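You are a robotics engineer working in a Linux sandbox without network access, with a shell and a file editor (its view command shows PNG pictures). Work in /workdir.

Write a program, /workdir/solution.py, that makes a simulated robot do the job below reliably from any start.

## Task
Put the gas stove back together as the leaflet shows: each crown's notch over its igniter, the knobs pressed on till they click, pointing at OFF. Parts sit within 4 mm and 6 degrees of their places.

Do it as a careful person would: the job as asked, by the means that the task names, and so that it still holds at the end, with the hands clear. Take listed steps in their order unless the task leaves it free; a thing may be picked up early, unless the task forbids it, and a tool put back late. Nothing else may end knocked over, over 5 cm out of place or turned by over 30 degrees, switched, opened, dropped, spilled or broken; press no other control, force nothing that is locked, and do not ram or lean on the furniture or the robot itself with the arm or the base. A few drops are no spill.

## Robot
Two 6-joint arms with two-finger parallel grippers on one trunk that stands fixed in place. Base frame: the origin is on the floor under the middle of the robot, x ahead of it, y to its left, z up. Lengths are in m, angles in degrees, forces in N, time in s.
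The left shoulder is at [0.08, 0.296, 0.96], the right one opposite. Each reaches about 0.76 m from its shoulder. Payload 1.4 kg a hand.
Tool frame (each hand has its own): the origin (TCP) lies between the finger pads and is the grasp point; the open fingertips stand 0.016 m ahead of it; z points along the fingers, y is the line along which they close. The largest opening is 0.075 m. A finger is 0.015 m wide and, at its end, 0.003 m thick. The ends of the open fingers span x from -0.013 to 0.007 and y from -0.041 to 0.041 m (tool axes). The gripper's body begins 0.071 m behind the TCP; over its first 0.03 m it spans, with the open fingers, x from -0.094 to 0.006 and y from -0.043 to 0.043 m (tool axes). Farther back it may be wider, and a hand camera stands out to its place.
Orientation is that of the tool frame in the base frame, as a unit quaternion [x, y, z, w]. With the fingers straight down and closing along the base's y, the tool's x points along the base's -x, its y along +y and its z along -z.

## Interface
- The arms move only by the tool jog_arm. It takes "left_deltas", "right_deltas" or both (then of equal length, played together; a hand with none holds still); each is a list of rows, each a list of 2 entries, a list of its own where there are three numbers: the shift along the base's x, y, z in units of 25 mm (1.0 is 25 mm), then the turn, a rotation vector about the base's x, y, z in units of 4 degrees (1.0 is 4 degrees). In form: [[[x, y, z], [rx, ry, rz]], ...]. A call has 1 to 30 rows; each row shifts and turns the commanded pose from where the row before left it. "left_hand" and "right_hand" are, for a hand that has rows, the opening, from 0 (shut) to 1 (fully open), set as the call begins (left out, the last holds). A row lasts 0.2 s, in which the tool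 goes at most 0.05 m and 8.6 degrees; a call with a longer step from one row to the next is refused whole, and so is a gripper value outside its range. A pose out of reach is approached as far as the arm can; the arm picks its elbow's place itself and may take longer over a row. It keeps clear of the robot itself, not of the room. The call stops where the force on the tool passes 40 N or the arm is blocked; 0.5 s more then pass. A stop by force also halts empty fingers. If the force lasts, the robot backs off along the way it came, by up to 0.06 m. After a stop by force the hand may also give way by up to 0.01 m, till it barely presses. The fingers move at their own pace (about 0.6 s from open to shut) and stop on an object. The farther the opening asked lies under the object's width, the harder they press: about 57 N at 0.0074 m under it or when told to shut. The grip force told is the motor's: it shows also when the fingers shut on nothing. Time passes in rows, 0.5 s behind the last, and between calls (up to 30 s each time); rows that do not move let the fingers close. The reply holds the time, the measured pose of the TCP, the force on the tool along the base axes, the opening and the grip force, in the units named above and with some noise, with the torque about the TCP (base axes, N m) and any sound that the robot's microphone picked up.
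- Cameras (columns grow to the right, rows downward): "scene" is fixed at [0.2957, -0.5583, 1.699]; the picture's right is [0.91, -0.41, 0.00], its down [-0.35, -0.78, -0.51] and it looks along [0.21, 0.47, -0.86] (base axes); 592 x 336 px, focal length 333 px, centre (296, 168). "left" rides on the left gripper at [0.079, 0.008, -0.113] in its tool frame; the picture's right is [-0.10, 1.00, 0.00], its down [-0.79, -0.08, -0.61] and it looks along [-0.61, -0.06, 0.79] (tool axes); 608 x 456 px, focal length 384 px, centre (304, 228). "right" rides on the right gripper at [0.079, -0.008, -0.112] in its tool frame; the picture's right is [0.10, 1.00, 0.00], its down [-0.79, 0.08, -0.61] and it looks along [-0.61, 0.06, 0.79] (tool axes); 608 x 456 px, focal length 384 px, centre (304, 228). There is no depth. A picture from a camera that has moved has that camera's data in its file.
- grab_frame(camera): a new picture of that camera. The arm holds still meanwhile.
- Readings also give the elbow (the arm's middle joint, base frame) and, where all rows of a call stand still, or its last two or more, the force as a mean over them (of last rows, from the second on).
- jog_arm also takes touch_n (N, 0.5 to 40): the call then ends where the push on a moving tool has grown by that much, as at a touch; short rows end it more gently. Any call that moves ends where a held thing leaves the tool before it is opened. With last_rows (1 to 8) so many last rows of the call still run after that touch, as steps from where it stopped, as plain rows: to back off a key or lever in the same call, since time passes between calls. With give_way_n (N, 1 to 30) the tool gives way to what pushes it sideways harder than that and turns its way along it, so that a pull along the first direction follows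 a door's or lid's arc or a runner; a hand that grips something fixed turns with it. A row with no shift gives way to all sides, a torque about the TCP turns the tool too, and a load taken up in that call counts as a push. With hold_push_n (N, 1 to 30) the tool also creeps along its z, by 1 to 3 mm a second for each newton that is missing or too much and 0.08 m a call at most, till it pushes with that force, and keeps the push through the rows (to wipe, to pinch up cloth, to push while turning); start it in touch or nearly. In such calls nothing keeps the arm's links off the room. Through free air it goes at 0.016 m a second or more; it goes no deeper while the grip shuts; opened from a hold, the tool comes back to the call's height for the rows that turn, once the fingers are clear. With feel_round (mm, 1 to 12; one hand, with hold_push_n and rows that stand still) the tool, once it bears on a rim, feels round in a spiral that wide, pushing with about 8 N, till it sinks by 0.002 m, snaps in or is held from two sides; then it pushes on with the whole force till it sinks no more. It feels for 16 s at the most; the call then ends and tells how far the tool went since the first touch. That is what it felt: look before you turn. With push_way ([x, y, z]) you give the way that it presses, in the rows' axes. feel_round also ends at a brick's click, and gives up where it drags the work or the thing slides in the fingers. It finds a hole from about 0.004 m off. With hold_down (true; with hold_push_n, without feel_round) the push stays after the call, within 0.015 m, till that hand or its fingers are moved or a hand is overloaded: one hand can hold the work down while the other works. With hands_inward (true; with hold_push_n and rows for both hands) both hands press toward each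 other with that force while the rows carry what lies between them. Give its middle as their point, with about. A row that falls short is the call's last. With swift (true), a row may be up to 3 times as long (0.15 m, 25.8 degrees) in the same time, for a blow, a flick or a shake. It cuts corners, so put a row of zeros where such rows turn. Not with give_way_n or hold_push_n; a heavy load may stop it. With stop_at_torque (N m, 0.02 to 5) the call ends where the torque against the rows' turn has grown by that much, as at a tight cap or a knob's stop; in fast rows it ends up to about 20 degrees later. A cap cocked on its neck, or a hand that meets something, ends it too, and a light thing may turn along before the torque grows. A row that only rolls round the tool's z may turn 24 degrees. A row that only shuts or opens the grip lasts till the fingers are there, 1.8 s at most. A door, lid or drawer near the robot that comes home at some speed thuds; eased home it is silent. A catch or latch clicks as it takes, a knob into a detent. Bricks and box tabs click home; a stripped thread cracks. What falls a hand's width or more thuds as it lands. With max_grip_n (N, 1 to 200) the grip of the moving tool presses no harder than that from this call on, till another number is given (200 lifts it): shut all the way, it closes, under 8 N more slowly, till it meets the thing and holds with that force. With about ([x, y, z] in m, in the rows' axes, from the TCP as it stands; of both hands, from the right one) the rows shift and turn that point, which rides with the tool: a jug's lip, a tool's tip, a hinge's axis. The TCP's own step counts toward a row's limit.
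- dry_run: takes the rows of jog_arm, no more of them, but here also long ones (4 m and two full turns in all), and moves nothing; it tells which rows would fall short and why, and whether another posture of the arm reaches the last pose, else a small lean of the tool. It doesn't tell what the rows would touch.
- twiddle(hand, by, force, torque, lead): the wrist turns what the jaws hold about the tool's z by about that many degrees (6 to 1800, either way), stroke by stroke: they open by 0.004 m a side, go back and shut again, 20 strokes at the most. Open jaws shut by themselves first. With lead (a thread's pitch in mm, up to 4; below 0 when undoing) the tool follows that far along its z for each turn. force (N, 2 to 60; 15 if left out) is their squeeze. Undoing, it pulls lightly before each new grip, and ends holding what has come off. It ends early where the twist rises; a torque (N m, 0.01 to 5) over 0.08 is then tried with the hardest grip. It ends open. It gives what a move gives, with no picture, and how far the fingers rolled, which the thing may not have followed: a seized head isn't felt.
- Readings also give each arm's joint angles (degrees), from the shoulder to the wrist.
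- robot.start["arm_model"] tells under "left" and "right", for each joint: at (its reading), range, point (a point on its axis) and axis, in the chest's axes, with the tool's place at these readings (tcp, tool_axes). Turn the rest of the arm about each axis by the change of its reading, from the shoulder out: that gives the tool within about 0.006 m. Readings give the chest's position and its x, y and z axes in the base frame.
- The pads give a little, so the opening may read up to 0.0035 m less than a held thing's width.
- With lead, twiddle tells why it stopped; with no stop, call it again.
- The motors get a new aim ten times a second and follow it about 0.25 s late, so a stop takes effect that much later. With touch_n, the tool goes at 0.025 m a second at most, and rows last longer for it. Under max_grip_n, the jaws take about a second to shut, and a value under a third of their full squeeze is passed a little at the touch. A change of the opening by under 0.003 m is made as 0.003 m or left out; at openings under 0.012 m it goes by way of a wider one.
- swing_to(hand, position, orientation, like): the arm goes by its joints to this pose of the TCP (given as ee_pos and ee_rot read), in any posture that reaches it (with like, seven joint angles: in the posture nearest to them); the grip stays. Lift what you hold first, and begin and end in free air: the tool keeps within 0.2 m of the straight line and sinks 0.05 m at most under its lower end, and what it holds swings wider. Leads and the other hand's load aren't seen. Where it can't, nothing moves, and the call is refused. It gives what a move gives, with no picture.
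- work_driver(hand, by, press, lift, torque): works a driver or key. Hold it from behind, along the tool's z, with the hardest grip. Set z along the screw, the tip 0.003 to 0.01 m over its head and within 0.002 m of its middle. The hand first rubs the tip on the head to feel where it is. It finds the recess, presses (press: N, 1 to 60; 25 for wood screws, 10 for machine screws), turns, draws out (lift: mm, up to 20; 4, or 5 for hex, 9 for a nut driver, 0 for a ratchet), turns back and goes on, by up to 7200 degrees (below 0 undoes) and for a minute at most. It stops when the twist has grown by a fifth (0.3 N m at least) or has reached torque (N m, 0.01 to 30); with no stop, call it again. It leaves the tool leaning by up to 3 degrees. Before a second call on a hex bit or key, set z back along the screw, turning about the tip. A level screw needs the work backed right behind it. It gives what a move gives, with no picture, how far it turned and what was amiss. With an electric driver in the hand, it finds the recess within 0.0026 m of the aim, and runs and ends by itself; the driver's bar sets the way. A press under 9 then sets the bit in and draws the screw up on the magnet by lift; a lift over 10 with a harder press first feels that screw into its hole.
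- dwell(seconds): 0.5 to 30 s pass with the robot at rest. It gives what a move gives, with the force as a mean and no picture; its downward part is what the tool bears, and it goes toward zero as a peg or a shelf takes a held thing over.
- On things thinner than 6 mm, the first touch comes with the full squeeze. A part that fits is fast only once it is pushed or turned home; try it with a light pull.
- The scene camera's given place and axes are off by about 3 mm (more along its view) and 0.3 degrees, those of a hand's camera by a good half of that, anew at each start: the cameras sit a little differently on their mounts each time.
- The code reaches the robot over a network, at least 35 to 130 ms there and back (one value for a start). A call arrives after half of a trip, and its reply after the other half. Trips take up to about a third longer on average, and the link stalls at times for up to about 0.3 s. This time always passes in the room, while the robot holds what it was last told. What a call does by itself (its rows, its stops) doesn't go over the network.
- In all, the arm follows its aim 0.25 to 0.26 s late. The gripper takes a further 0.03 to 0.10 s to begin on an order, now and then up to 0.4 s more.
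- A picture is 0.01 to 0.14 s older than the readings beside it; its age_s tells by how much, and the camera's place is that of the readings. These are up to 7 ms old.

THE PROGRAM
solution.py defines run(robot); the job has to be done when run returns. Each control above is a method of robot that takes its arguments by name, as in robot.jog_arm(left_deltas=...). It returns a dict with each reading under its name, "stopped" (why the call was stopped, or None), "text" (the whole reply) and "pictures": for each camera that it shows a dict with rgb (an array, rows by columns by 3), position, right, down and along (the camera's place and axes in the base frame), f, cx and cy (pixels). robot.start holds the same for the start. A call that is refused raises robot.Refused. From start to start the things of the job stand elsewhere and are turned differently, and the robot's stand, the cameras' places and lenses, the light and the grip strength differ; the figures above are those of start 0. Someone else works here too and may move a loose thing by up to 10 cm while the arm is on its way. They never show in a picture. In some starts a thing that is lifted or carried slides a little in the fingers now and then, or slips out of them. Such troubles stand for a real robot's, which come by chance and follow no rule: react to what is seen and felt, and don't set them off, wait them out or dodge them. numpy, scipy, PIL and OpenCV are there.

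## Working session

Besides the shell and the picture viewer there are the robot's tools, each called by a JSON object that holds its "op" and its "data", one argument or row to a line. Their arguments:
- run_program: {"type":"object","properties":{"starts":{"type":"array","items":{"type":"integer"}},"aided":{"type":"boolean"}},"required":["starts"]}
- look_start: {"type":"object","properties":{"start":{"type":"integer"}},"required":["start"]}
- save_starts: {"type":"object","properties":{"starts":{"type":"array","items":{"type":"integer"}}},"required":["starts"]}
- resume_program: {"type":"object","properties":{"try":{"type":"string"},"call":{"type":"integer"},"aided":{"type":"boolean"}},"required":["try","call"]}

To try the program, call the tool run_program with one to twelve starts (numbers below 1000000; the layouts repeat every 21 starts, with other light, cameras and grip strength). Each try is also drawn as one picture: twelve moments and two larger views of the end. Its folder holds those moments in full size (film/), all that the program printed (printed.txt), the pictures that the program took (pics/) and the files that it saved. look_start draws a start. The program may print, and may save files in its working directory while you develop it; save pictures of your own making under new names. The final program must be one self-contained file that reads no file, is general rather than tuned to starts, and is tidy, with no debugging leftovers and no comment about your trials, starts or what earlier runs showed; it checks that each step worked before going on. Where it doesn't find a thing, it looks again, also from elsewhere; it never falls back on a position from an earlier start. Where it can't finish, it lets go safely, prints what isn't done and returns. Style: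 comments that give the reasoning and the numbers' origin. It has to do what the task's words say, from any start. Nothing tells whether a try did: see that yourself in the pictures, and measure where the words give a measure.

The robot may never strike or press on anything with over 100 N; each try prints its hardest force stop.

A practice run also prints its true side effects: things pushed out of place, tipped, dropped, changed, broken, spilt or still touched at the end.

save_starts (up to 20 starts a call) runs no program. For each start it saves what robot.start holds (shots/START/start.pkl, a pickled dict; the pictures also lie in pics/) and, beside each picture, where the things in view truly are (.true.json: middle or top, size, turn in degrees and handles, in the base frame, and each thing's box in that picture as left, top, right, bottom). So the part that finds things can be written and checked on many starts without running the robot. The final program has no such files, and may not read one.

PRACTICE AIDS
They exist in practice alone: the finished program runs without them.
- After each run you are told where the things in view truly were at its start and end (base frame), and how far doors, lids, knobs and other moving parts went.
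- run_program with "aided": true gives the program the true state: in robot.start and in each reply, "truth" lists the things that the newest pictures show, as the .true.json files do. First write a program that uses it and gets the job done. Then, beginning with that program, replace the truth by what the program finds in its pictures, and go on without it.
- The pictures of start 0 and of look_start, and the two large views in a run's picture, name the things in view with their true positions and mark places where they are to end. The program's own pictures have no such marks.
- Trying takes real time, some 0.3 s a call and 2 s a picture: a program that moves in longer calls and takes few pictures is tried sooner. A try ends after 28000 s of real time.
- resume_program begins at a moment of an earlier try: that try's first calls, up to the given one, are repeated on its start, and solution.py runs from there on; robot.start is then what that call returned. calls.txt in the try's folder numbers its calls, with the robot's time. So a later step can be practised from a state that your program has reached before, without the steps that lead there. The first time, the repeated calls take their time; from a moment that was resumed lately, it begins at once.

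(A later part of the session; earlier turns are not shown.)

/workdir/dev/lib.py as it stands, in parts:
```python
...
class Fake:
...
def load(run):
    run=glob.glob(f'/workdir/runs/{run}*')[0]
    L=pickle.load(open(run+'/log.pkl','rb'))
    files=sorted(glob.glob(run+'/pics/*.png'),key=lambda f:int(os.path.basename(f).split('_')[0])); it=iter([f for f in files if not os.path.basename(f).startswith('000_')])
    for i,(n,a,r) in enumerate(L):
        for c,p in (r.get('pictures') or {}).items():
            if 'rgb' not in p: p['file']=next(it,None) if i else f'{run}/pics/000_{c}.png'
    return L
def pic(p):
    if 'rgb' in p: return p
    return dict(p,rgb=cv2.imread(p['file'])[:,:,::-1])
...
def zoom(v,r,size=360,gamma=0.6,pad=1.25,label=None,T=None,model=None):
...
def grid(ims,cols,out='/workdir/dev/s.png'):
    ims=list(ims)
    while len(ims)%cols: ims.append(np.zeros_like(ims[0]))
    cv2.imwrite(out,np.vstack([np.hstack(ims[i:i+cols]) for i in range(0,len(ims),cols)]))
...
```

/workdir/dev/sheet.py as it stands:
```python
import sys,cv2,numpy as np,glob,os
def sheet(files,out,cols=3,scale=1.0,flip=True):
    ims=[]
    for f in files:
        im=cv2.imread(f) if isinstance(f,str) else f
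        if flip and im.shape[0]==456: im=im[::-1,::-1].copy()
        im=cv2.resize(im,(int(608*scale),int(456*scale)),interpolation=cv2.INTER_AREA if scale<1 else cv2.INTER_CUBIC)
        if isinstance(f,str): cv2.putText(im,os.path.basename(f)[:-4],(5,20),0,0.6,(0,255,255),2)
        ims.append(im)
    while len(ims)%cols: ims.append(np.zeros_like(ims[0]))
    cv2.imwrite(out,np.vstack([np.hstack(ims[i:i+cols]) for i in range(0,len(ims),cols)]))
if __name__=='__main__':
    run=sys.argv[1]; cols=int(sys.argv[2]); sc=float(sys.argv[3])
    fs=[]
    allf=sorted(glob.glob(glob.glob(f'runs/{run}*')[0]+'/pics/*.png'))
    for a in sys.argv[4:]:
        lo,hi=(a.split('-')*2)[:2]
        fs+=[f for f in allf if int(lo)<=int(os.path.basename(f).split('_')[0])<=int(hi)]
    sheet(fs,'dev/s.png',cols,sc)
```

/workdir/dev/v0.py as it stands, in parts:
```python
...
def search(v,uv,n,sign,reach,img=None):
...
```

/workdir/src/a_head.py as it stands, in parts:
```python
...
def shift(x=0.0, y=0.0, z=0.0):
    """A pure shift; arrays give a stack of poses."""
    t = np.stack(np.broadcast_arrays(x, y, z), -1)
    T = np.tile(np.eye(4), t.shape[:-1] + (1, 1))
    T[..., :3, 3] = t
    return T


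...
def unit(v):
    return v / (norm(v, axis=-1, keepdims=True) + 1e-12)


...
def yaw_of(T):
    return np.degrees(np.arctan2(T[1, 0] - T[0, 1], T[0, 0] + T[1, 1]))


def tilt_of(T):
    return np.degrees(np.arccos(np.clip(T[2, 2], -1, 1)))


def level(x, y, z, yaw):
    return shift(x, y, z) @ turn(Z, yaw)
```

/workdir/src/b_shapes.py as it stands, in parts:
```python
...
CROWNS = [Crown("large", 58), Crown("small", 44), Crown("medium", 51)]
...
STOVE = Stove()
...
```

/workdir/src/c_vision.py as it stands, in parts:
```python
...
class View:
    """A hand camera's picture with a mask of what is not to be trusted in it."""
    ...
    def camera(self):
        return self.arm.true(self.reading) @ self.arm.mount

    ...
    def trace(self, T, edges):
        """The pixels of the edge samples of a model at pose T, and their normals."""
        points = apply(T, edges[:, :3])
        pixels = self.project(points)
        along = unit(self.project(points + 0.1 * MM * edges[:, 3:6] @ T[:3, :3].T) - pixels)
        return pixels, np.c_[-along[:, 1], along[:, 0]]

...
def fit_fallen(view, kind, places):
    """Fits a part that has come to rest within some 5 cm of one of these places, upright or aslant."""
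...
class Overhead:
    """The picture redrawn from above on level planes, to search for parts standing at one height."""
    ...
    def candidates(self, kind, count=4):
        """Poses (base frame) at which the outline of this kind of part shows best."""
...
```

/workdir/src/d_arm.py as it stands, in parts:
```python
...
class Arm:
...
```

```bash
cd /workdir; sed -n 1,135p runs/023_start24/trace.txt | cut -c1-150; cat runs/022_start24/pics/345_right.json; cmp runs/022_start24/pics/000_right.json runs/023_start24/pics/000_right.json && echo samejson
```

```text
[46] stove (583.3 -24.7 803.5 | 0.0 0.0 -81.9) [('medium ca', np.float64(0.81)), ('pan suppo', np.float64(0.7)), ('large cap', np.float64(0.78)), ('sm
[46] == mount large crown 0
[48] pick left lean 0 (369.9 66.6 746.5 | 0.0 0.0 117.5) clarity 1.23 cost 16 askew -0 q [-37.  48.  87.  46.  -0.  -4.]
[50]   refit False 0.04 (-0.0 0.0 0.0 | 0.0 0.0 -0.0)
[50] put back False
[52]   rise (-2.5 1.7 30.8 | 0.6 0.6 -0.0)
[56]   fallen fit 0.90 0.64 (384.5 158.8 739.2 | -19.0 -20.2 113.3)
[58]   fallen fit 0.60 1.00 (379.4 -139.3 698.5 | 1.9 -0.2 124.7)
[60]   fallen fit 0.81 1.00 (374.3 156.6 746.0 | 0.1 0.0 115.3)
[62]   fallen fit 0.95 0.70 (378.3 154.7 744.9 | -15.5 -3.4 113.8)
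[64]   fallen fit 0.88 1.00 (373.9 156.9 746.1 | -0.1 -0.4 115.1)
[64] fallen large crown (369.9 66.6 746.5 | 0.0 0.0 117.5) -> (373.9 156.9 746.5 | 0.0 0.0 115.1)
[64] pick left lean 0 (373.9 156.9 746.5 | 0.0 0.0 115.1) clarity 0.86 cost 16 askew -0 q [-31.  35. 110.  35.   0.  64.]
[66]   refit True 0.87 (-1.0 -0.2 -1.3 | 0.0 0.0 -0.1)
[73]   lower -0.5 calls 7 (0.5 0.2 -0.5 | 0.1 -0.3 -0.1) F [ 0.5 -0.2  0.2]
[74]   refit True 0.91 (-0.4 1.0 -0.0 | -0.2 -0.1 0.1)
[76]   lower -0.6 calls 2 (0.2 0.5 -0.6 | -0.0 -0.1 0.2) F [-1.2  1.2 -0.6]
[79]   rise (-0.8 0.6 26.1 | 0.1 0.2 -0.1)
[80]   refit True 0.78 (0.6 1.0 -0.2 | -0.1 -0.3 0.0)
[80] picked (0.1 1.2 0.3 | -0.1 -0.4 -0.2) gap 0.0561
[80] set down (362.1 95.2 746.5 | -0.0 -0.0 -141.9)
[83]   refit True 0.82 (-1.4 -0.5 0.1 | 0.1 0.6 0.1)
[90]   lower 11.1 calls 7 (0.1 -0.3 11.1 | -0.1 -0.0 -0.0) F [ 0.8  0.8 -0.7]
[93]   rise (-3.5 0.8 30.5 | 0.4 0.5 -0.0)
[95] pick left lean 30 (361.5 95.2 746.5 | -0.0 -0.0 -141.9) clarity 1.88 cost 6 askew 0 q [-29.  26. 127.   4.  20.  39.]
[97]   refit True 0.91 (-1.1 0.2 -1.4 | 0.2 -0.1 -0.4)
[103]   lower -0.5 calls 6 (-0.4 0.3 -0.5 | 0.2 0.3 -0.2) F [-1.2  0.   0.8]
[104]   refit True 0.95 (0.5 0.4 -0.5 | 0.0 0.0 0.1)
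[107]   lower 0.4 calls 3 (0.3 0.3 0.4 | -0.1 -0.1 0.2) F [ 0.6 -0.2  0.8]
[110]   rise (-0.3 1.9 25.3 | 0.3 0.5 0.2)
[111]   refit True 0.92 (1.3 0.4 0.8 | 0.3 0.1 0.4)
[111] picked (1.3 0.5 0.4 | 0.2 0.0 0.2) gap 0.0568
[111] insert q [-20.  56.  59.  35.  -4.  -7.]
[114]   refit False 0.37 (0.0 -0.0 0.0 | -0.0 -0.0 -0.0)
[114]   refit True 0.71 (-1.3 -0.6 -2.0 | 4.2 -1.6 0.3)
[114]   stove 0.66 181 (-1.4 -0.1 0.5 | 0.0 0.2 0.1)
[114]   aim: part off (-1.0 -4.3 26.8 | 1.1 -4.3 -0.4)
[119]   lower -3.0 calls 5 (-0.6 -0.2 -3.0 | -0.1 0.0 -0.2) F [-1.6  1.1 -2.7]
[120]   refit True 0.76 (-0.4 -0.1 -0.2 | 0.1 0.1 0.0)
[120]   stove 0.66 167 (-0.9 -0.1 0.3 | 0.1 0.2 0.1)
[120]   aim: part off (-2.1 0.6 17.9 | -0.0 -0.0 -0.2)
[126]   lower -3.5 calls 6 (-0.3 0.3 -3.5 | 0.0 -0.0 0.1) F [-2.7  0.3 -2.2]
[137]   lower 4.7 calls 11 (0.3 -0.4 4.7 | 0.2 -0.0 -0.1) F [-0.3  0.  -2.9]
[138]   refit True 0.80 (0.3 -0.3 0.4 | -0.3 -0.3 0.3)
[138]   aim: part off (-1.0 -0.5 0.1 | -0.2 0.1 0.2)
[141]   rise (1.3 -0.7 39.0 | -0.0 -0.3 0.0)
[143]   stove 0.71 212 (-0.6 -0.2 -0.4 | 0.1 0.1 -0.0)
[143]   refit True 0.90 (-1.3 0.9 -0.3 | 0.3 0.0 5.9)
[145]   stove 0.65 289 (0.5 -1.2 -0.4 | -0.0 0.0 -0.1)
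[145]   refit True 0.94 (0.1 -0.2 0.3 | 0.2 -0.2 0.4)
[147]   stove 0.80 144 (-0.3 -1.0 0.2 | 0.0 0.4 0.1)
[147]   refit True 0.88 (-0.1 0.1 -0.3 | -0.3 0.1 -0.2)
[147] check large crown False (-1.2 -0.4 -0.2 | 0.0 -0.2 6.3) aimed (0.1 -1.1 0.1 | -0.2 -0.1 0.2)
[151]   fallen fit 0.92 1.00 (597.9 115.8 800.0 | 0.5 0.1 -75.2)
[153]   fallen fit 0.87 1.00 (597.4 114.7 799.6 | -0.3 -0.5 -74.2)
[153] fallen large crown (598.3 115.0 800.0 | -0.2 -0.2 -75.6) -> (597.9 115.8 800.0 | 0.5 0.1 -75.2)
[155]   stove 0.66 193 (1.8 -1.1 -0.3 | 0.1 0.2 -0.3)
[155]   refit True 0.92 (0.8 0.3 0.1 | -0.1 -0.3 -0.1)
[157]   stove 0.68 293 (0.0 -0.8 -0.3 | 0.0 0.0 0.0)
[157]   refit True 0.91 (0.1 -0.2 0.4 | -0.2 -0.4 0.7)
[159]   stove 0.82 144 (0.3 -0.8 0.5 | 0.1 0.4 0.1)
[159]   refit True 0.88 (-0.1 0.2 -0.5 | 0.0 0.2 -1.0)
[159] check large crown False (-1.2 -0.3 -0.3 | 0.1 -0.2 6.3) aimed (-2.0 -0.7 -0.3 | 0.3 0.3 6.7)
[159] pick left lean 35 (598.4 115.0 800.0 | -0.0 -0.3 -75.6) clarity 1.58 cost 6 askew 0 q [-19.  51.  72.  22.  -2.  -3.]
[161]   refit True 0.95 (-1.0 -1.1 0.2 | -0.2 0.2 -0.0)
[168]   lower 0.2 calls 7 (0.1 -0.3 0.2 | 0.0 -0.1 -0.1) F [-1.1 -0.1  0.2]
[169]   refit True 0.85 (1.2 -0.6 -0.1 | 0.0 0.3 -0.1)
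[171]   lower 0.4 calls 2 (0.3 0.6 0.4 | -0.1 -0.0 0.4) F [-0.9  0.   0.7]
[174]   rise (-0.8 -0.2 22.3 | 0.1 0.4 0.0)
[175]   refit True 0.86 (0.1 -0.4 0.3 | -0.0 -0.0 0.2)
[175] picked (-0.0 -0.5 -0.2 | -0.0 0.1 -0.2) gap 0.0561
[175] insert q [-19.  51.  71.  23.   2.   2.]
[177]   refit True 0.84 (0.0 0.3 0.1 | 0.1 0.1 0.2)
[177]   stove 0.65 243 (-1.3 -0.4 0.8 | -0.1 0.2 0.1)
[177]   aim: part off (3.9 -1.4 36.3 | -0.3 -0.9 0.1)
[185]   lower -2.1 calls 8 (-0.7 0.1 -2.1 | -0.0 -0.1 0.1) F [-2.4  1.3 -1.7]
[186]   refit True 0.87 (0.0 -0.3 0.1 | -0.1 -0.0 -0.3)
[186]   stove 0.65 209 (0.3 -0.6 0.2 | 0.2 0.1 -0.1)
[186]   aim: part off (-2.8 1.1 19.5 | -0.1 0.2 -0.0)
[189]   lower 0.1 calls 3 (0.1 0.4 0.1 | -0.1 0.0 -0.3) F [ 0.8 -0.4 -2.1]
[200]   lower 5.4 calls 11 (-0.2 -0.0 5.4 | 0.2 0.2 0.0) F [-3.7  1.4 -1.9]
[201]   refit True 0.87 (-0.1 -0.2 -0.1 | -0.5 0.4 0.2)
[201]   aim: part off (-1.7 -0.2 0.3 | 0.2 0.9 0.3)
[204]   rise (-0.6 0.0 31.3 | 0.1 0.5 -0.0)
[206]   stove 0.67 232 (1.1 -0.8 -0.6 | 0.0 0.1 -0.2)
[206]   refit True 0.93 (-0.4 0.9 -0.2 | 1.0 -0.4 0.1)
[206] check large crown True (-1.2 -0.7 0.1 | 0.3 0.2 0.4) aimed (-0.7 -1.6 0.3 | -0.7 0.6 0.3)
[206] == mount medium crown 2
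[209] pick right lean 0 (533.7 -291.1 746.5 | 0.0 0.0 103.7) clarity 0.43 cost 18 askew -0 q [ -4.  54.  75.  51.   0. 102.]
[212]   refit True 0.92 (-1.7 -0.1 -1.3 | 0.1 -0.0 0.0)
[223]   lower -2.6 calls 11 (2.0 0.3 -2.6 | 0.2 -0.2 -0.0) F [ 1.4  0.3 -0.1]
[224]   refit True 0.90 (0.1 -0.1 0.1 | -0.0 -0.1 -0.1)
[228]   lower -4.4 calls 4 (-1.3 0.1 -4.4 | 0.0 0.2 -0.2) F [ 2.8  0.3 -0.7]
[228] put back False
[230]   rise (-0.2 0.3 34.7 | -0.1 0.1 0.0)
[235]   fallen fit 0.87 1.00 (534.6 -294.0 745.8 | -0.3 0.1 103.3)
[237]   fallen fit 0.91 1.00 (534.1 -291.7 745.7 | 0.2 0.1 103.8)
[237] fallen medium crown (534.3 -292.6 745.3 | 0.1 -0.0 103.6) -> (534.1 -291.7 746.5 | 0.0 0.0 103.8)
[237] pick right lean 0 (534.1 -291.7 746.5 | 0.0 0.0 103.8) clarity 0.59 cost 18 askew -0 q [ -4.  54.  74.  52.   0. 102.]
[240]   refit True 0.95 (-1.7 0.1 -0.8 | 0.1 -0.0 -0.1)
[247]   lower -0.8 calls 7 (-0.1 0.3 -0.8 | 0.1 -0.0 0.1) F [-2.2  0.4  1.9]
[248]   refit True 0.88 (1.0 -0.1 -0.5 | 0.0 0.0 0.0)
[250]   lower -0.1 calls 2 (0.3 -0.5 -0.1 | -0.1 0.0 0.0) F [-1.  -0.2  1.3]
[253]   rise (-2.7 1.0 23.2 | 0.0 0.7 0.0)
[254]   refit True 0.87 (0.8 0.6 -0.0 | -0.0 0.1 0.3)
[254] picked (1.1 0.4 0.1 | -0.1 -0.0 0.3) gap 0.049
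[254] set down (432.9 -399.8 746.5 | -0.0 -0.0 -141.9)
[257]   refit True 0.90 (-0.3 -0.9 -0.1 | -0.3 0.1 -0.3)
[264]   lower 11.0 calls 7 (-0.8 0.1 11.0 | 0.0 0.2 -0.1) F [-1.9  0.4  0.2]
[267]   rise (-1.5 0.2 31.0 | 0.1 0.4 0.0)
[269] pick right lean 35 (430.8 -399.3 746.5 | -0.0 -0.0 -142.0) clarity 1.60 cost 6 askew 0 q [-10.  27. 130.  -7.  18.  27.]
[271]   refit True 0.91 (-1.0 0.8 -1.5 | 0.4 -0.1 0.1)
[278]   lower -0.3 calls 7 (-0.2 -0.0 -0.3 | -0.0 0.4 0.2) F [-0.8  0.   0.2]
[279]   refit True 0.90 (-0.2 -0.2 -0.1 | 0.1 -0.1 -0.1)
[281]   lower 0.2 calls 2 (0.0 -0.1 0.2 | -0.1 -0.2 -0.1) F [-1.   0.5  0.4]
[284]   rise (-2.2 0.8 26.1 | 0.1 0.5 -0.0)
[285]   refit True 0.83 (0.5 -0.1 -0.3 | -0.1 0.0 0.2)
[285] picked (0.5 -0.2 -0.5 | -0.2 -0.0 0.3) gap 0.05
[285] insert q [14. 58. 58. 29. -2. -3.]
[288]   refit True 0.80 (-0.8 0.0 0.8 | -0.4 -0.1 -0.2)
[288]   stove 0.78 167 (-2.4 -0.1 0.4 | 0.3 -0.1 0.1)
[288]   aim: part off (-0.2 -6.3 30.7 | 1.0 0.6 -0.7)
[292]   lower -2.2 calls 4 (-0.3 -0.6 -2.2 | -0.1 -0.1 0.2) F [ 2.1  0.6 -2.8]
[293]   refit True 0.85 (0.2 -0.2 -0.5 | 0.0 -0.0 0.1)
[293]   stove 0.84 166 (-2.1 0.1 1.0 | 0.2 -0.0 0.1)
[293]   aim: part off (-2.0 -0.3 17.6 | -0.2 -0.1 0.3)
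[299]   lower -0.3 calls 6 (-0.2 -0.5 -0.3 | -0.1 0.2 -0.1) F [-1.7 -1.  -0.4]
[312]   lower 5.0 calls 13 (-0.0 -0.0 5.0 | 0.0 0.1 0.1) F [ 4.1  0.7 -0.7]
[313]   refit True 0.83 (0.1 -0.3 -0.3 | -0.0 0.1 0.0)
[313]   aim: part off (-1.6 0.0 -0.3 | 0.1 0.1 0.1)
[316]   rise (-2.0 -0.4 28.1 | -0.2 1.1 -0.0)
[318]   stove 0.89 176 (-1.6 0.0 -0.3 | 0.0 0.0 0.2)
[318]   refit True 0.88 (-1.0 0.7 0.4 | 0.5 -0.2 -1.2)
[318] check medium crown True (-0.7 -0.8 0.1 | 0.4 -0.1 -1.1) aimed (0.2 -1.5 -0.3 | -0.1 0.1 0.1)
[318] == mount small crown 1
{"position": [0.4029, -0.4192, 0.8959], "right": [-0.078, 0.9937, 0.0799], "down": [0.7178, 0.0004, 0.6962], "along": [0.6919, 0.1117, -0.7133], "f": 384.0, "cx": 304.0, "cy": 228.0, "age_s": 0.025}samejson
```

```bash
cd /workdir; cat > dev/off.py <<'E'
exec(open('/workdir/dev/lib.py').read())
def borrowed(calrun, run):
    """views of a final-build run, with the calibration of a traced run of the same start"""
    L=load(calrun); st=dict(L[0][2]); st['pictures']={c:pic(p) for c,p in st['pictures'].items()}
    rb=Fake(st); arms={h:Arm(rb,h) for h in('left','right')}
    N=pickle.load(open(glob.glob(f'/workdir/runs/{calrun}*')[0]+'/notes.pkl','rb'))
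    c=[n for n in N if n[0]=='cal'][-1]
    for h,(e,m) in c[2].items(): arms[h].errors=e; arms[h].mount=m
    def get(i,gap=0.075):
        f=glob.glob(f'/workdir/runs/{run}*/pics/{i:03d}_*.png')[0]; h=f.split('_')[-1][:-4]
        p=json.load(open(f[:-4]+'.json')); p['rgb']=cv2.imread(f)[:,:,::-1]; arms[h].gap=gap
        v=View(p,arms[h]); v.i=i; v.fits=[]; return v
    return arms,c[1],get
E
cat > dev/z1.py <<'E'
exec(open('/workdir/dev/off.py').read())
arms,S,get=borrowed('023_start24','022_start24')
k=CROWNS[1]; table=S[2,3]-STOVE.height
ims=[]
def f_(T): return '(%.1f %.1f %.1f | tilt %.1f yaw %.1f)'%(*(T[:3,3]*1000),tilt_of(T),yaw_of(T))
for i in (299,301,327,329):
    v=get(i); P=level(0.54,-0.39,table,0)
    places=[level(0.54,-0.39,z,0) for z in (table,S[2,3])]
    f=fit_fallen(v,k,places+Overhead(v,table).candidates(k)); T=v.camera@f.T
    print(i,'%.2f %.2f clar %.2f'%(f.share,f.in_view,f.clarity),f_(T),'elev %.0f'%np.degrees(np.arcsin(unit(inv(f.T)[:3,3])[2])))
    ims.append(zoom(v,None,300,T=f.T,model=k,label=str(i),pad=1.6))
seat=S@shift(0,*k.seat); print('seat',f_(seat))
for i in (381,383,385,388,390,392,394,397):
    v=get(i)
    places=[level(*seat[:2,3],z,yaw_of(seat)) for z in (table,S[2,3])]
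    f=fit_fallen(v,k,places+Overhead(v,table).candidates(k)); T=v.camera@f.T
    print(i,'%.2f %.2f clar %.2f'%(f.share,f.in_view,f.clarity),f_(T),'elev %.0f'%np.degrees(np.arcsin(unit(inv(f.T)[:3,3])[2])))
    ims.append(zoom(v,None,300,T=f.T,model=k,label=str(i),pad=1.6))
grid(ims,4)
E
OMP_NUM_THREADS=1 timeout 500 python3 dev/z1.py
```

```text
299 0.81 1.00 clar 1.40 (540.0 -382.8 751.4 | tilt 39.9 yaw -111.3) elev 77
301 0.81 1.00 clar 1.12 (540.4 -381.0 750.8 | tilt 39.6 yaw -111.0) elev 65
327 0.73 1.00 clar 0.09 (482.0 -396.3 751.1 | tilt 40.2 yaw -89.9) elev 27
329 0.71 1.00 clar 0.09 (482.8 -395.5 749.8 | tilt 39.9 yaw -80.6) elev 30
seat (618.0 -19.8 800.3 | tilt 0.0 yaw -81.9)
381 0.66 1.00 clar 0.43 (717.1 44.2 747.9 | tilt 25.2 yaw -69.7) elev 4
383 0.54 1.00 clar 0.15 (617.9 -24.9 801.6 | tilt 33.1 yaw -37.2) elev -8
385 0.53 1.00 clar 0.78 (634.7 -18.5 794.5 | tilt 31.8 yaw -84.4) elev -6
388 0.68 1.00 clar 0.00 (677.1 69.6 757.5 | tilt 38.4 yaw -50.5) elev 3
390 0.71 1.00 clar 1.11 (620.7 -20.0 803.9 | tilt 8.3 yaw -112.7) elev 28
392 0.59 1.00 clar 1.16 (625.9 -18.9 800.8 | tilt 6.2 yaw -119.1) elev 32
394 0.54 1.00 clar 0.62 (633.5 70.8 778.7 | tilt 9.8 yaw 42.1) elev 20
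397 0.61 1.00 clar 0.17 (684.6 -54.7 779.5 | tilt 32.4 yaw 69.3) elev -11
```

View /workdir/dev/s.png

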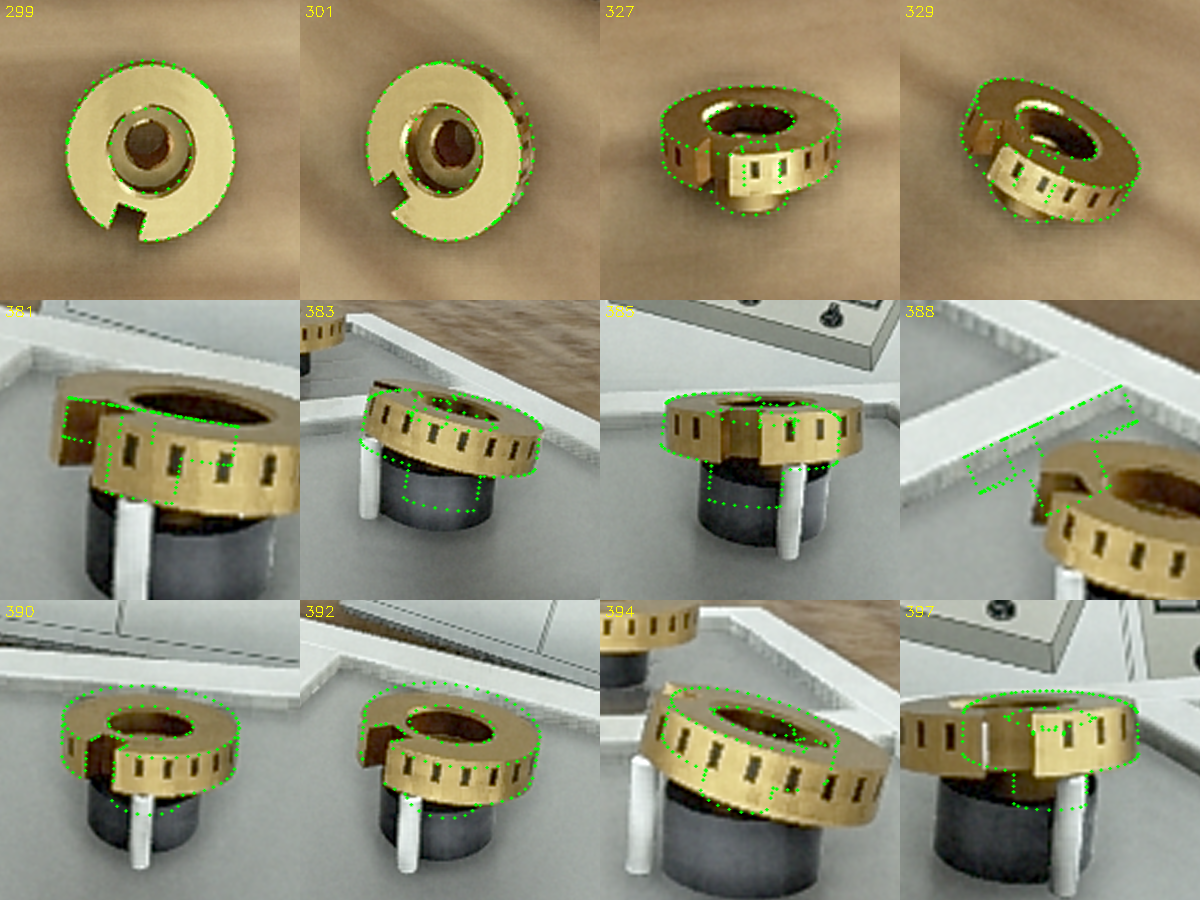

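```bash
cd /workdir; ls dev/*.py | tr '\n' ' '; echo; for r in runs/0{1,2}*; do n=$(grep -c "slipped" $r/printed.txt); [ "$n" != 0 ] && echo -n "$(basename $r):$n "; done; echo; ls -d runs/01[2-9]* runs/02* | wc -l; for r in runs/0{1,2}*; do [ -f $r/trace.txt ] && grep -h "\] fallen" $r/trace.txt | sed "s|^|$(basename $r) |" | cut -c1-170; done
```

```text
dev/askew.py dev/ba0.py dev/before_wrap.py dev/body.py dev/build.py dev/crop.py dev/final_1.py dev/fing.py dev/force.py dev/kin.py dev/lay.py dev/lib.py dev/m1.py dev/m2.py dev/off.py dev/ov.py dev/ov2.py dev/p1.py dev/p2.py dev/p3.py dev/sh2.py dev/sheet.py dev/show.py dev/steps.py dev/stiff.py dev/sub.py dev/sum.py dev/t1.py dev/t2.py dev/t3.py dev/t4.py dev/t5.py dev/t6.py dev/t7.py dev/tail.py dev/trace.py dev/u1.py dev/u10.py dev/u11.py dev/u12.py dev/u13.py dev/u14.py dev/u15.py dev/u16.py dev/u17.py dev/u18.py dev/u19.py dev/u19b.py dev/u2.py dev/u20.py dev/u3.py dev/u4.py dev/u5.py dev/u6.py dev/u7.py dev/u8.py dev/u9.py dev/v0.py dev/v1.py dev/v2.py dev/w1.py dev/w2.py dev/w3.py dev/w4.py dev/w5.py dev/w6.py dev/w7.py dev/w8.py dev/w9.py dev/x1.py dev/x1d.py dev/x2.py dev/x3.py dev/x4.py dev/xlib.py dev/y1.py dev/y2.py dev/y3.py dev/y4.py dev/y5.py dev/y6.py dev/y7.py dev/y8.py dev/y9.py dev/z1.py dev/z2.py dev/z3.py 
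013_start6:1 014_start10:1 014_start6:1 016_start6:1 017_start10:1 018_start13:2 018_start19:1 018_start20:2 019_start25:1 019_start29:1 022_start24:3 
39
016_start0 [688] fallen pan support (567.2 272.3 745.4 | 2.0 -1.2 72.5) -> (565.5 271.3 745.4 | 0.0 0.0 72.4)
016_start0 [962] fallen pan support (568.5 272.0 746.6 | 2.4 0.0 73.0) -> (568.6 273.0 745.4 | 0.0 0.0 73.1)
016_start0 [1229] fallen pan support (571.9 271.5 746.5 | 2.7 0.3 73.2) -> (571.9 271.4 745.4 | 0.0 0.0 73.0)
016_start0 [1503] fallen pan support (576.9 271.4 746.7 | 2.8 0.2 73.0) -> (576.6 271.1 745.4 | 0.0 0.0 72.9)
016_start0 [1790] fallen pan support (582.0 270.0 745.4 | 2.0 -0.3 73.1) -> (581.2 269.1 745.4 | 0.0 0.0 72.8)
016_start0 [2077] fallen pan support (585.9 268.1 746.8 | 3.1 -0.3 73.0) -> (584.9 267.6 745.4 | 0.0 0.0 72.7)
016_start0 [2361] fallen pan support (587.9 267.6 747.4 | 3.0 0.5 72.8) -> (588.2 267.6 745.4 | 0.0 0.0 72.7)
016_start0 [2838] fallen pan support (395.1 326.3 759.2 | -2.1 2.5 78.4) -> (393.4 325.2 745.4 | 0.0 0.0 77.8)
016_start0 [3130] fallen pan support (397.1 328.3 758.9 | -2.2 2.5 78.6) -> (393.3 322.9 745.4 | 0.0 0.0 78.3)
016_start0 [3153] fallen pan support (397.0 325.6 754.4 | 1.0 -0.6 78.5) -> (393.4 323.2 745.4 | 0.0 0.0 78.3)
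016_start0 [3440] fallen pan support (398.9 323.3 759.2 | -2.2 2.9 78.8) -> (395.4 319.3 745.4 | 0.0 0.0 78.6)
016_start0 [3737] fallen pan support (399.8 319.4 758.1 | -2.9 2.7 79.3) -> (396.5 317.8 745.4 | 0.0 0.0 79.1)
016_start0 [3765] fallen pan support (399.5 320.2 753.8 | 1.0 -0.6 79.3) -> (396.4 317.9 745.4 | 0.0 0.0 79.1)
016_start0 [3793] fallen pan support (399.2 315.4 753.8 | 1.7 -1.3 79.4) -> (396.5 317.8 745.4 | 0.0 0.0 79.1)
016_start0 [4090] fallen pan support (401.1 317.7 759.8 | -2.6 3.5 79.6) -> (398.4 315.6 745.4 | 0.0 0.0 79.2)
016_start0 [4383] fallen pan support (402.1 314.9 759.6 | -3.0 2.8 80.3) -> (398.9 311.5 745.4 | 0.0 0.0 79.7)
016_start0 [4680] fallen pan support (403.2 313.5 758.2 | -2.6 2.1 80.5) -> (400.9 310.2 745.4 | 0.0 0.0 80.2)
016_start10 [112] fallen medium crown (430.2 -312.3 743.1 | 0.0 0.0 22.0) -> (526.1 -311.1 745.2 | -10.3 -34.1 9.3)
016_start10 [823] fallen pan support (450.3 251.6 742.5 | 5.3 2.5 75.4) -> (451.1 252.1 743.1 | 0.0 0.0 75.0)
016_start10 [1097] fallen pan support (449.8 251.9 748.7 | 6.4 3.9 75.3) -> (448.9 252.6 743.1 | 0.0 0.0 75.2)
016_start10 [1370] fallen pan support (448.7 252.7 740.9 | 4.5 1.4 75.7) -> (448.8 252.3 743.1 | 0.0 0.0 75.2)
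016_start10 [1649] fallen pan support (443.3 253.0 750.3 | 10.0 6.2 75.4) -> (444.1 253.6 743.1 | 0.0 0.0 75.9)
016_start10 [2178] fallen pan support (675.6 -458.4 744.1 | -0.7 1.1 61.6) -> (674.5 -456.4 743.1 | 0.0 0.0 62.3)
016_start10 [2615] fallen pan support (444.6 231.8 753.2 | -1.1 2.2 44.4) -> (440.9 230.1 743.1 | 0.0 0.0 43.8)
016_start10 [2902] fallen pan support (450.6 237.0 758.4 | 0.1 1.6 43.8) -> (446.4 233.5 743.1 | 0.0 0.0 43.6)
016_start10 [3201] fallen pan support (452.9 236.2 752.4 | -0.1 2.1 43.6) -> (448.8 234.1 743.1 | 0.0 0.0 43.5)
016_start10 [3506] fallen pan support (454.6 237.8 752.7 | -0.7 1.7 44.0) -> (452.3 236.3 743.1 | 0.0 0.0 43.6)
016_start10 [3802] fallen pan support (459.2 240.2 752.8 | 0.1 1.9 43.8) -> (456.2 236.8 743.1 | 0.0 0.0 43.6)
016_start10 [4107] fallen pan support (462.0 239.7 753.9 | -0.1 3.2 43.6) -> (457.7 235.2 743.1 | 0.0 0.0 43.4)
016_start10 [4378] fallen pan support (458.9 236.2 751.0 | 2.6 -0.9 44.4) -> (460.2 236.4 743.1 | 0.0 0.0 43.3)
016_start10 [4681] fallen pan support (465.9 239.6 753.2 | -1.1 2.3 43.5) -> (462.3 237.9 743.1 | 0.0 0.0 133.2)
016_start10 [4969] fallen pan support (467.8 241.3 753.9 | 2.2 2.2 133.7) -> (465.1 237.5 743.1 | 0.0 0.0 133.2)
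016_start6 [161] fallen small crown (392.6 -421.4 772.3 | 0.0 0.7 68.3) -> (393.5 -423.2 748.4 | 40.9 8.3 62.5)
016_start6 [696] fallen pan support (668.0 356.7 746.1 | 1.5 2.0 0.8) -> (666.6 356.0 745.9 | 0.0 0.0 90.4)
016_start6 [1236] fallen pan support (398.7 372.5 744.7 | 6.9 4.9 86.4) -> (399.1 373.4 745.9 | 0.0 0.0 85.9)
016_start6 [1505] fallen pan support (403.2 373.6 746.0 | 3.5 1.2 87.0) -> (401.0 373.6 745.9 | 0.0 0.0 86.6)
016_start6 [1776] fallen pan support (404.4 374.1 748.5 | 3.4 2.1 87.2) -> (401.9 374.2 745.9 | 0.0 0.0 86.6)
016_start6 [2051] fallen pan support (404.6 374.6 741.4 | 2.7 1.3 87.6) -> (401.5 374.5 745.9 | 0.0 0.0 87.2)
016_start6 [2328] fallen pan support (404.8 374.8 742.4 | 4.5 2.9 87.4) -> (402.1 374.5 745.9 | 0.0 0.0 86.8)
016_start6 [2605] fallen pan support (401.7 372.3 742.2 | 3.0 1.4 87.9) -> (400.2 373.2 745.9 | 0.0 0.0 87.3)
016_start6 [2891] fallen pan support (404.3 373.6 741.6 | 3.7 2.6 88.2) -> (402.9 373.2 745.9 | 0.0 0.0 87.2)
016_start6 [3158] fallen pan support (405.0 373.8 742.0 | 3.8 1.8 88.3) -> (404.4 374.0 745.9 | 0.0 0.0 87.5)
016_start6 [3448] fallen pan support (407.1 375.3 742.9 | 4.7 2.5 87.9) -> (404.5 374.8 745.9 | 0.0 0.0 87.5)
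016_start6 [3742] fallen pan support (407.9 377.6 742.4 | 4.7 1.8 88.2) -> (406.9 376.5 745.9 | 0.0 0.0 87.6)
016_start7 [641] fallen pan support (610.2 359.5 747.1 | 0.2 1.4 35.0) -> (609.4 359.1 745.8 | 0.0 0.0 34.5)
016_start7 [921] fallen pan support (612.7 358.5 747.7 | 0.6 2.1 35.0) -> (611.7 357.0 745.8 | 0.0 0.0 34.5)
016_start7 [1276] fallen pan support (658.8 -354.7 747.6 | -2.5 1.7 15.4) -> (658.6 -355.3 745.8 | 0.0 0.0 15.3)
017_start0 [468] fallen pan support (393.3 329.0 754.3 | 1.0 -0.5 77.5) -> (390.4 326.7 745.8 | 0.0 0.0 77.4)
017_start0 [494] fallen pan support (393.5 329.0 754.2 | 1.1 -0.5 77.6) -> (390.9 326.7 745.8 | 0.0 0.0 77.4)
017_start10 [229] fallen large cap (476.8 -59.2 825.5 | -1.9 -1.1 0.1) -> (461.7 -66.1 744.2 | 0.0 0.0 5.1)
017_start10 [908] fallen knob (576.4 -65.4 808.4 | 1.5 -0.8 -85.4) -> (579.2 -66.4 804.5 | -0.4 -0.4 -86.2)
017_start10 [970] fallen knob (576.7 -62.0 805.3 | 1.2 -0.4 -85.1) -> (577.8 -63.2 805.1 | 0.9 0.2 -85.0)
017_start8 [982] fallen knob (560.2 -81.3 806.0 | 0.6 -0.6 -90.7) -> (563.8 -79.0 806.7 | 0.9 0.4 -90.3)
017_start8 [1042] fallen knob (562.1 -80.9 806.8 | 1.0 -1.1 -91.1) -> (562.7 -77.4 806.1 | 0.1 0.2 -89.2)
017_start8 [1101] fallen knob (562.4 -81.4 806.0 | 1.3 -0.6 -90.9) -> (564.2 -78.9 806.9 | 1.1 0.0 -90.8)
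017_start8 [1171] fallen knob (561.6 -81.2 806.2 | 0.6 -0.6 -90.8) -> (562.5 -77.4 805.6 | 0.5 -0.2 -90.7)
017_start8 [1239] fallen knob (562.4 -82.0 806.5 | 0.6 -0.8 -91.1) -> (562.5 -77.5 806.0 | 0.4 0.4 -88.8)
017_start8 [1303] fallen knob (561.8 -79.3 807.5 | 1.3 -0.6 -91.1) -> (564.0 -78.8 806.9 | 1.3 0.3 -90.7)
018_start13 [171] fallen small crown (449.7 -414.3 771.7 | 1.2 -1.7 -162.9) -> (446.3 -419.2 746.9 | -14.0 54.5 -144.6)
018_start13 [398] fallen pan support (626.0 269.7 864.4 | -0.2 -3.0 2.7) -> (569.6 276.5 742.3 | 0.0 0.0 18.8)
018_start19 [460] fallen pan support (710.9 -336.2 851.6 | -3.4 -3.2 76.6) -> (678.3 -325.9 745.8 | 0.0 0.0 68.3)
018_start20 [239] fallen large cap (388.1 -190.9 778.4 | 1.0 -1.7 2.2) -> (376.7 -192.4 745.1 | 0.0 0.0 -2.5)
018_start20 [549] fallen pan support (544.9 199.7 809.1 | 2.4 -4.7 50.3) -> (526.0 182.4 745.1 | 0.0 0.0 50.3)
018_start20 [758] fallen knob (390.1 29.5 745.1 | 0.0 0.0 31.0) -> (354.8 98.4 745.1 | 0.0 0.0 24.4)
019_start25 [477] fallen pan support (659.5 316.2 851.6 | -0.7 -3.6 50.8) -> (638.4 332.5 749.2 | 0.0 0.0 39.4)
019_start29 [453] fallen pan support (634.0 -533.5 780.1 | -1.7 -0.9 22.4) -> (619.4 -535.3 745.7 | 0.0 0.0 23.7)
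019_start29 [733] fallen pan support (505.4 240.3 762.8 | -3.6 4.3 68.0) -> (499.8 235.6 745.7 | 0.0 0.0 68.3)
020_start8 [113] fallen pan support (626.8 -556.9 742.4 | -1.1 0.3 -23.0) -> (621.0 -545.4 746.4 | 0.0 0.0 5.4)
020_start8 [259] fallen pan support (509.1 262.3 760.7 | 1.4 -3.6 58.2) -> (499.7 253.3 746.4 | 0.0 0.0 59.0)
021_start12 [231] fallen large crown (607.6 6.9 799.3 | 0.2 -0.1 -91.0) -> (608.4 7.7 803.5 | 0.9 0.4 -91.1)
021_start12 [425] fallen medium cap (602.1 -262.7 816.0 | -0.2 -0.6 -20.9) -> (603.8 -263.7 816.3 | -0.3 -1.2 -21.6)
021_start12 [680] fallen pan support (607.1 7.5 797.9 | -0.0 -0.3 89.4) -> (607.9 8.9 802.3 | -0.4 -0.9 88.9)
021_start8 [201] fallen large crown (674.3 53.3 798.9 | 0.1 -0.0 -91.1) -> (674.7 52.6 797.2 | 0.2 0.1 -91.2)
021_start8 [399] fallen medium cap (666.2 -218.5 815.7 | -0.1 -0.2 -1.2) -> (668.3 -218.7 815.5 | -0.2 -0.3 -1.4)
021_start8 [688] fallen pan support (674.2 52.7 797.4 | -0.1 -0.3 88.3) -> (683.3 49.7 791.3 | 0.5 -0.1 89.1)
023_start24 [64] fallen large crown (369.9 66.6 746.5 | 0.0 0.0 117.5) -> (373.9 156.9 746.5 | 0.0 0.0 115.1)
023_start24 [153] fallen large crown (598.3 115.0 800.0 | -0.2 -0.2 -75.6) -> (597.9 115.8 800.0 | 0.5 0.1 -75.2)
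023_start24 [237] fallen medium crown (534.3 -292.6 745.3 | 0.1 -0.0 103.6) -> (534.1 -291.7 746.5 | 0.0 0.0 103.8)
```

```bash
cd /workdir; python3 - <<'E'
import glob,re
import numpy as np
out={}
for f in sorted(glob.glob('runs/01[6-9]*/trace.txt')+glob.glob('runs/02*/trace.txt')):
    kind=None
    for l in open(f):
        m=re.search(r'== (?:mount|secure) (.*) \d',l)
        if m: kind=m.group(1).split()[-1]
        m=re.search(r'\] pick .*clarity ([\d.inf]+)',l)
        if m and kind in('crown','knob'):
            out.setdefault(kind,[]).append(float(m.group(1)))
            if float(m.group(1))<0.5: print(f.split('/')[1],kind,l.strip()[:120])
for k,v in out.items(): print(k,len(v),np.percentile(v,[0,5,10,50]))
E
cat dev/force.py dev/askew.py; cat dev/sub.py
```

```text
017_start10 knob [908] pick right lean 35 (579.2 -66.4 804.5 | -0.4 -0.4 -86.2) clarity 0.42 q [27. 52. 67. 28. 13. 19.]
017_start3 crown [135] pick right lean 0 (535.7 -291.8 745.8 | 0.0 0.0 103.9) clarity 0.41 q [ -4.  54.  74.  52.   0. 102.]
018_start15 crown [179] pick right lean 45 (426.0 -447.2 746.0 | 0.0 0.0 105.0) clarity 0.44 q [-8. 45. 98. 44. 45. 99.]
019_start15 crown [179] pick right lean 45 (426.2 -447.4 746.3 | 0.0 0.0 105.0) clarity 0.42 cost 10 askew 0 q [-8. 44. 98. 44. 45. 99.]
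019_start22 crown [141] pick right lean 40 (472.7 -515.3 746.5 | 0.0 0.0 87.9) clarity 0.43 cost 10 askew 0 q [-18.  63.  60.  68.  39. 10
019_start23 crown [184] pick right lean 0 (486.8 -336.8 744.7 | 0.0 0.0 77.5) clarity 0.44 cost 17 askew -0 q [-10.  52.  78.  49.   0.  5
019_start26 crown [48] pick left lean 0 (420.6 95.5 745.5 | 0.0 0.0 71.6) clarity 0.40 cost 17 askew -0 q [-26.  51.  80.  49.  -0. -37.]
019_start26 crown [182] pick right lean 0 (442.0 -483.3 745.5 | 0.0 0.0 79.0) clarity 0.48 cost 17 askew -0 q [-30.  53.  77.  50.   0.  4
023_start24 crown [209] pick right lean 0 (533.7 -291.1 746.5 | 0.0 0.0 103.7) clarity 0.43 cost 18 askew -0 q [ -4.  54.  75.  51.   0. 1
crown 89 [0.4   0.434 0.51  1.   ]
knob 87 [0.42  1.304 1.66  2.55 ]

# ---- dev: the old row (forces the far cross-over), and the second look fails once for each kind
_FAIL=[False]
_secure0=Job.secure
def _secure(job,kind,column):
    _FAIL[0]=column==(2 if kind in CAPS else 0); _secure0(job,kind,column)
Job.secure=_secure
_check0=Job.check
def _check(job,part,column):
    r=_check0(job,part,column)
    if _FAIL[0]: _FAIL[0]=False; return False
    return r
Job.check=_check

# ---- dev: only supports and knobs, always askew
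_SK=iter([(30,-30),(45,-45),(15,-15),(45,-45),(30,-30),(15,-15)]*5); _CUR=[None]
import inspect as _ins
_grips0=grips_of
_effort0=effort
_plan0=plan
def _mount_b(job,kind,column): _CUR[0]=next(_SK) if kind in (SUPPORT,KNOB) else None
_mount0=Job.mount
def _mount(job,kind,column):
    if kind in (SUPPORT,KNOB):
        _CUR[0]=next(_SK); _mount0(job,kind,column)
Job.mount=_mount
_pick0=Job.pick
def _pick(job,part,m):
    _CUR[0]=None
    return _pick0(job,part,m)
Job.pick=_pick
def sub(p,pairs):
    p='/workdir/'+p; s=open(p).read()
    for a,b in pairs:
        assert s.count(a)==1,(p,a,s.count(a))
        s=s.replace(a,b)
    open(p,'w').write(s)
```

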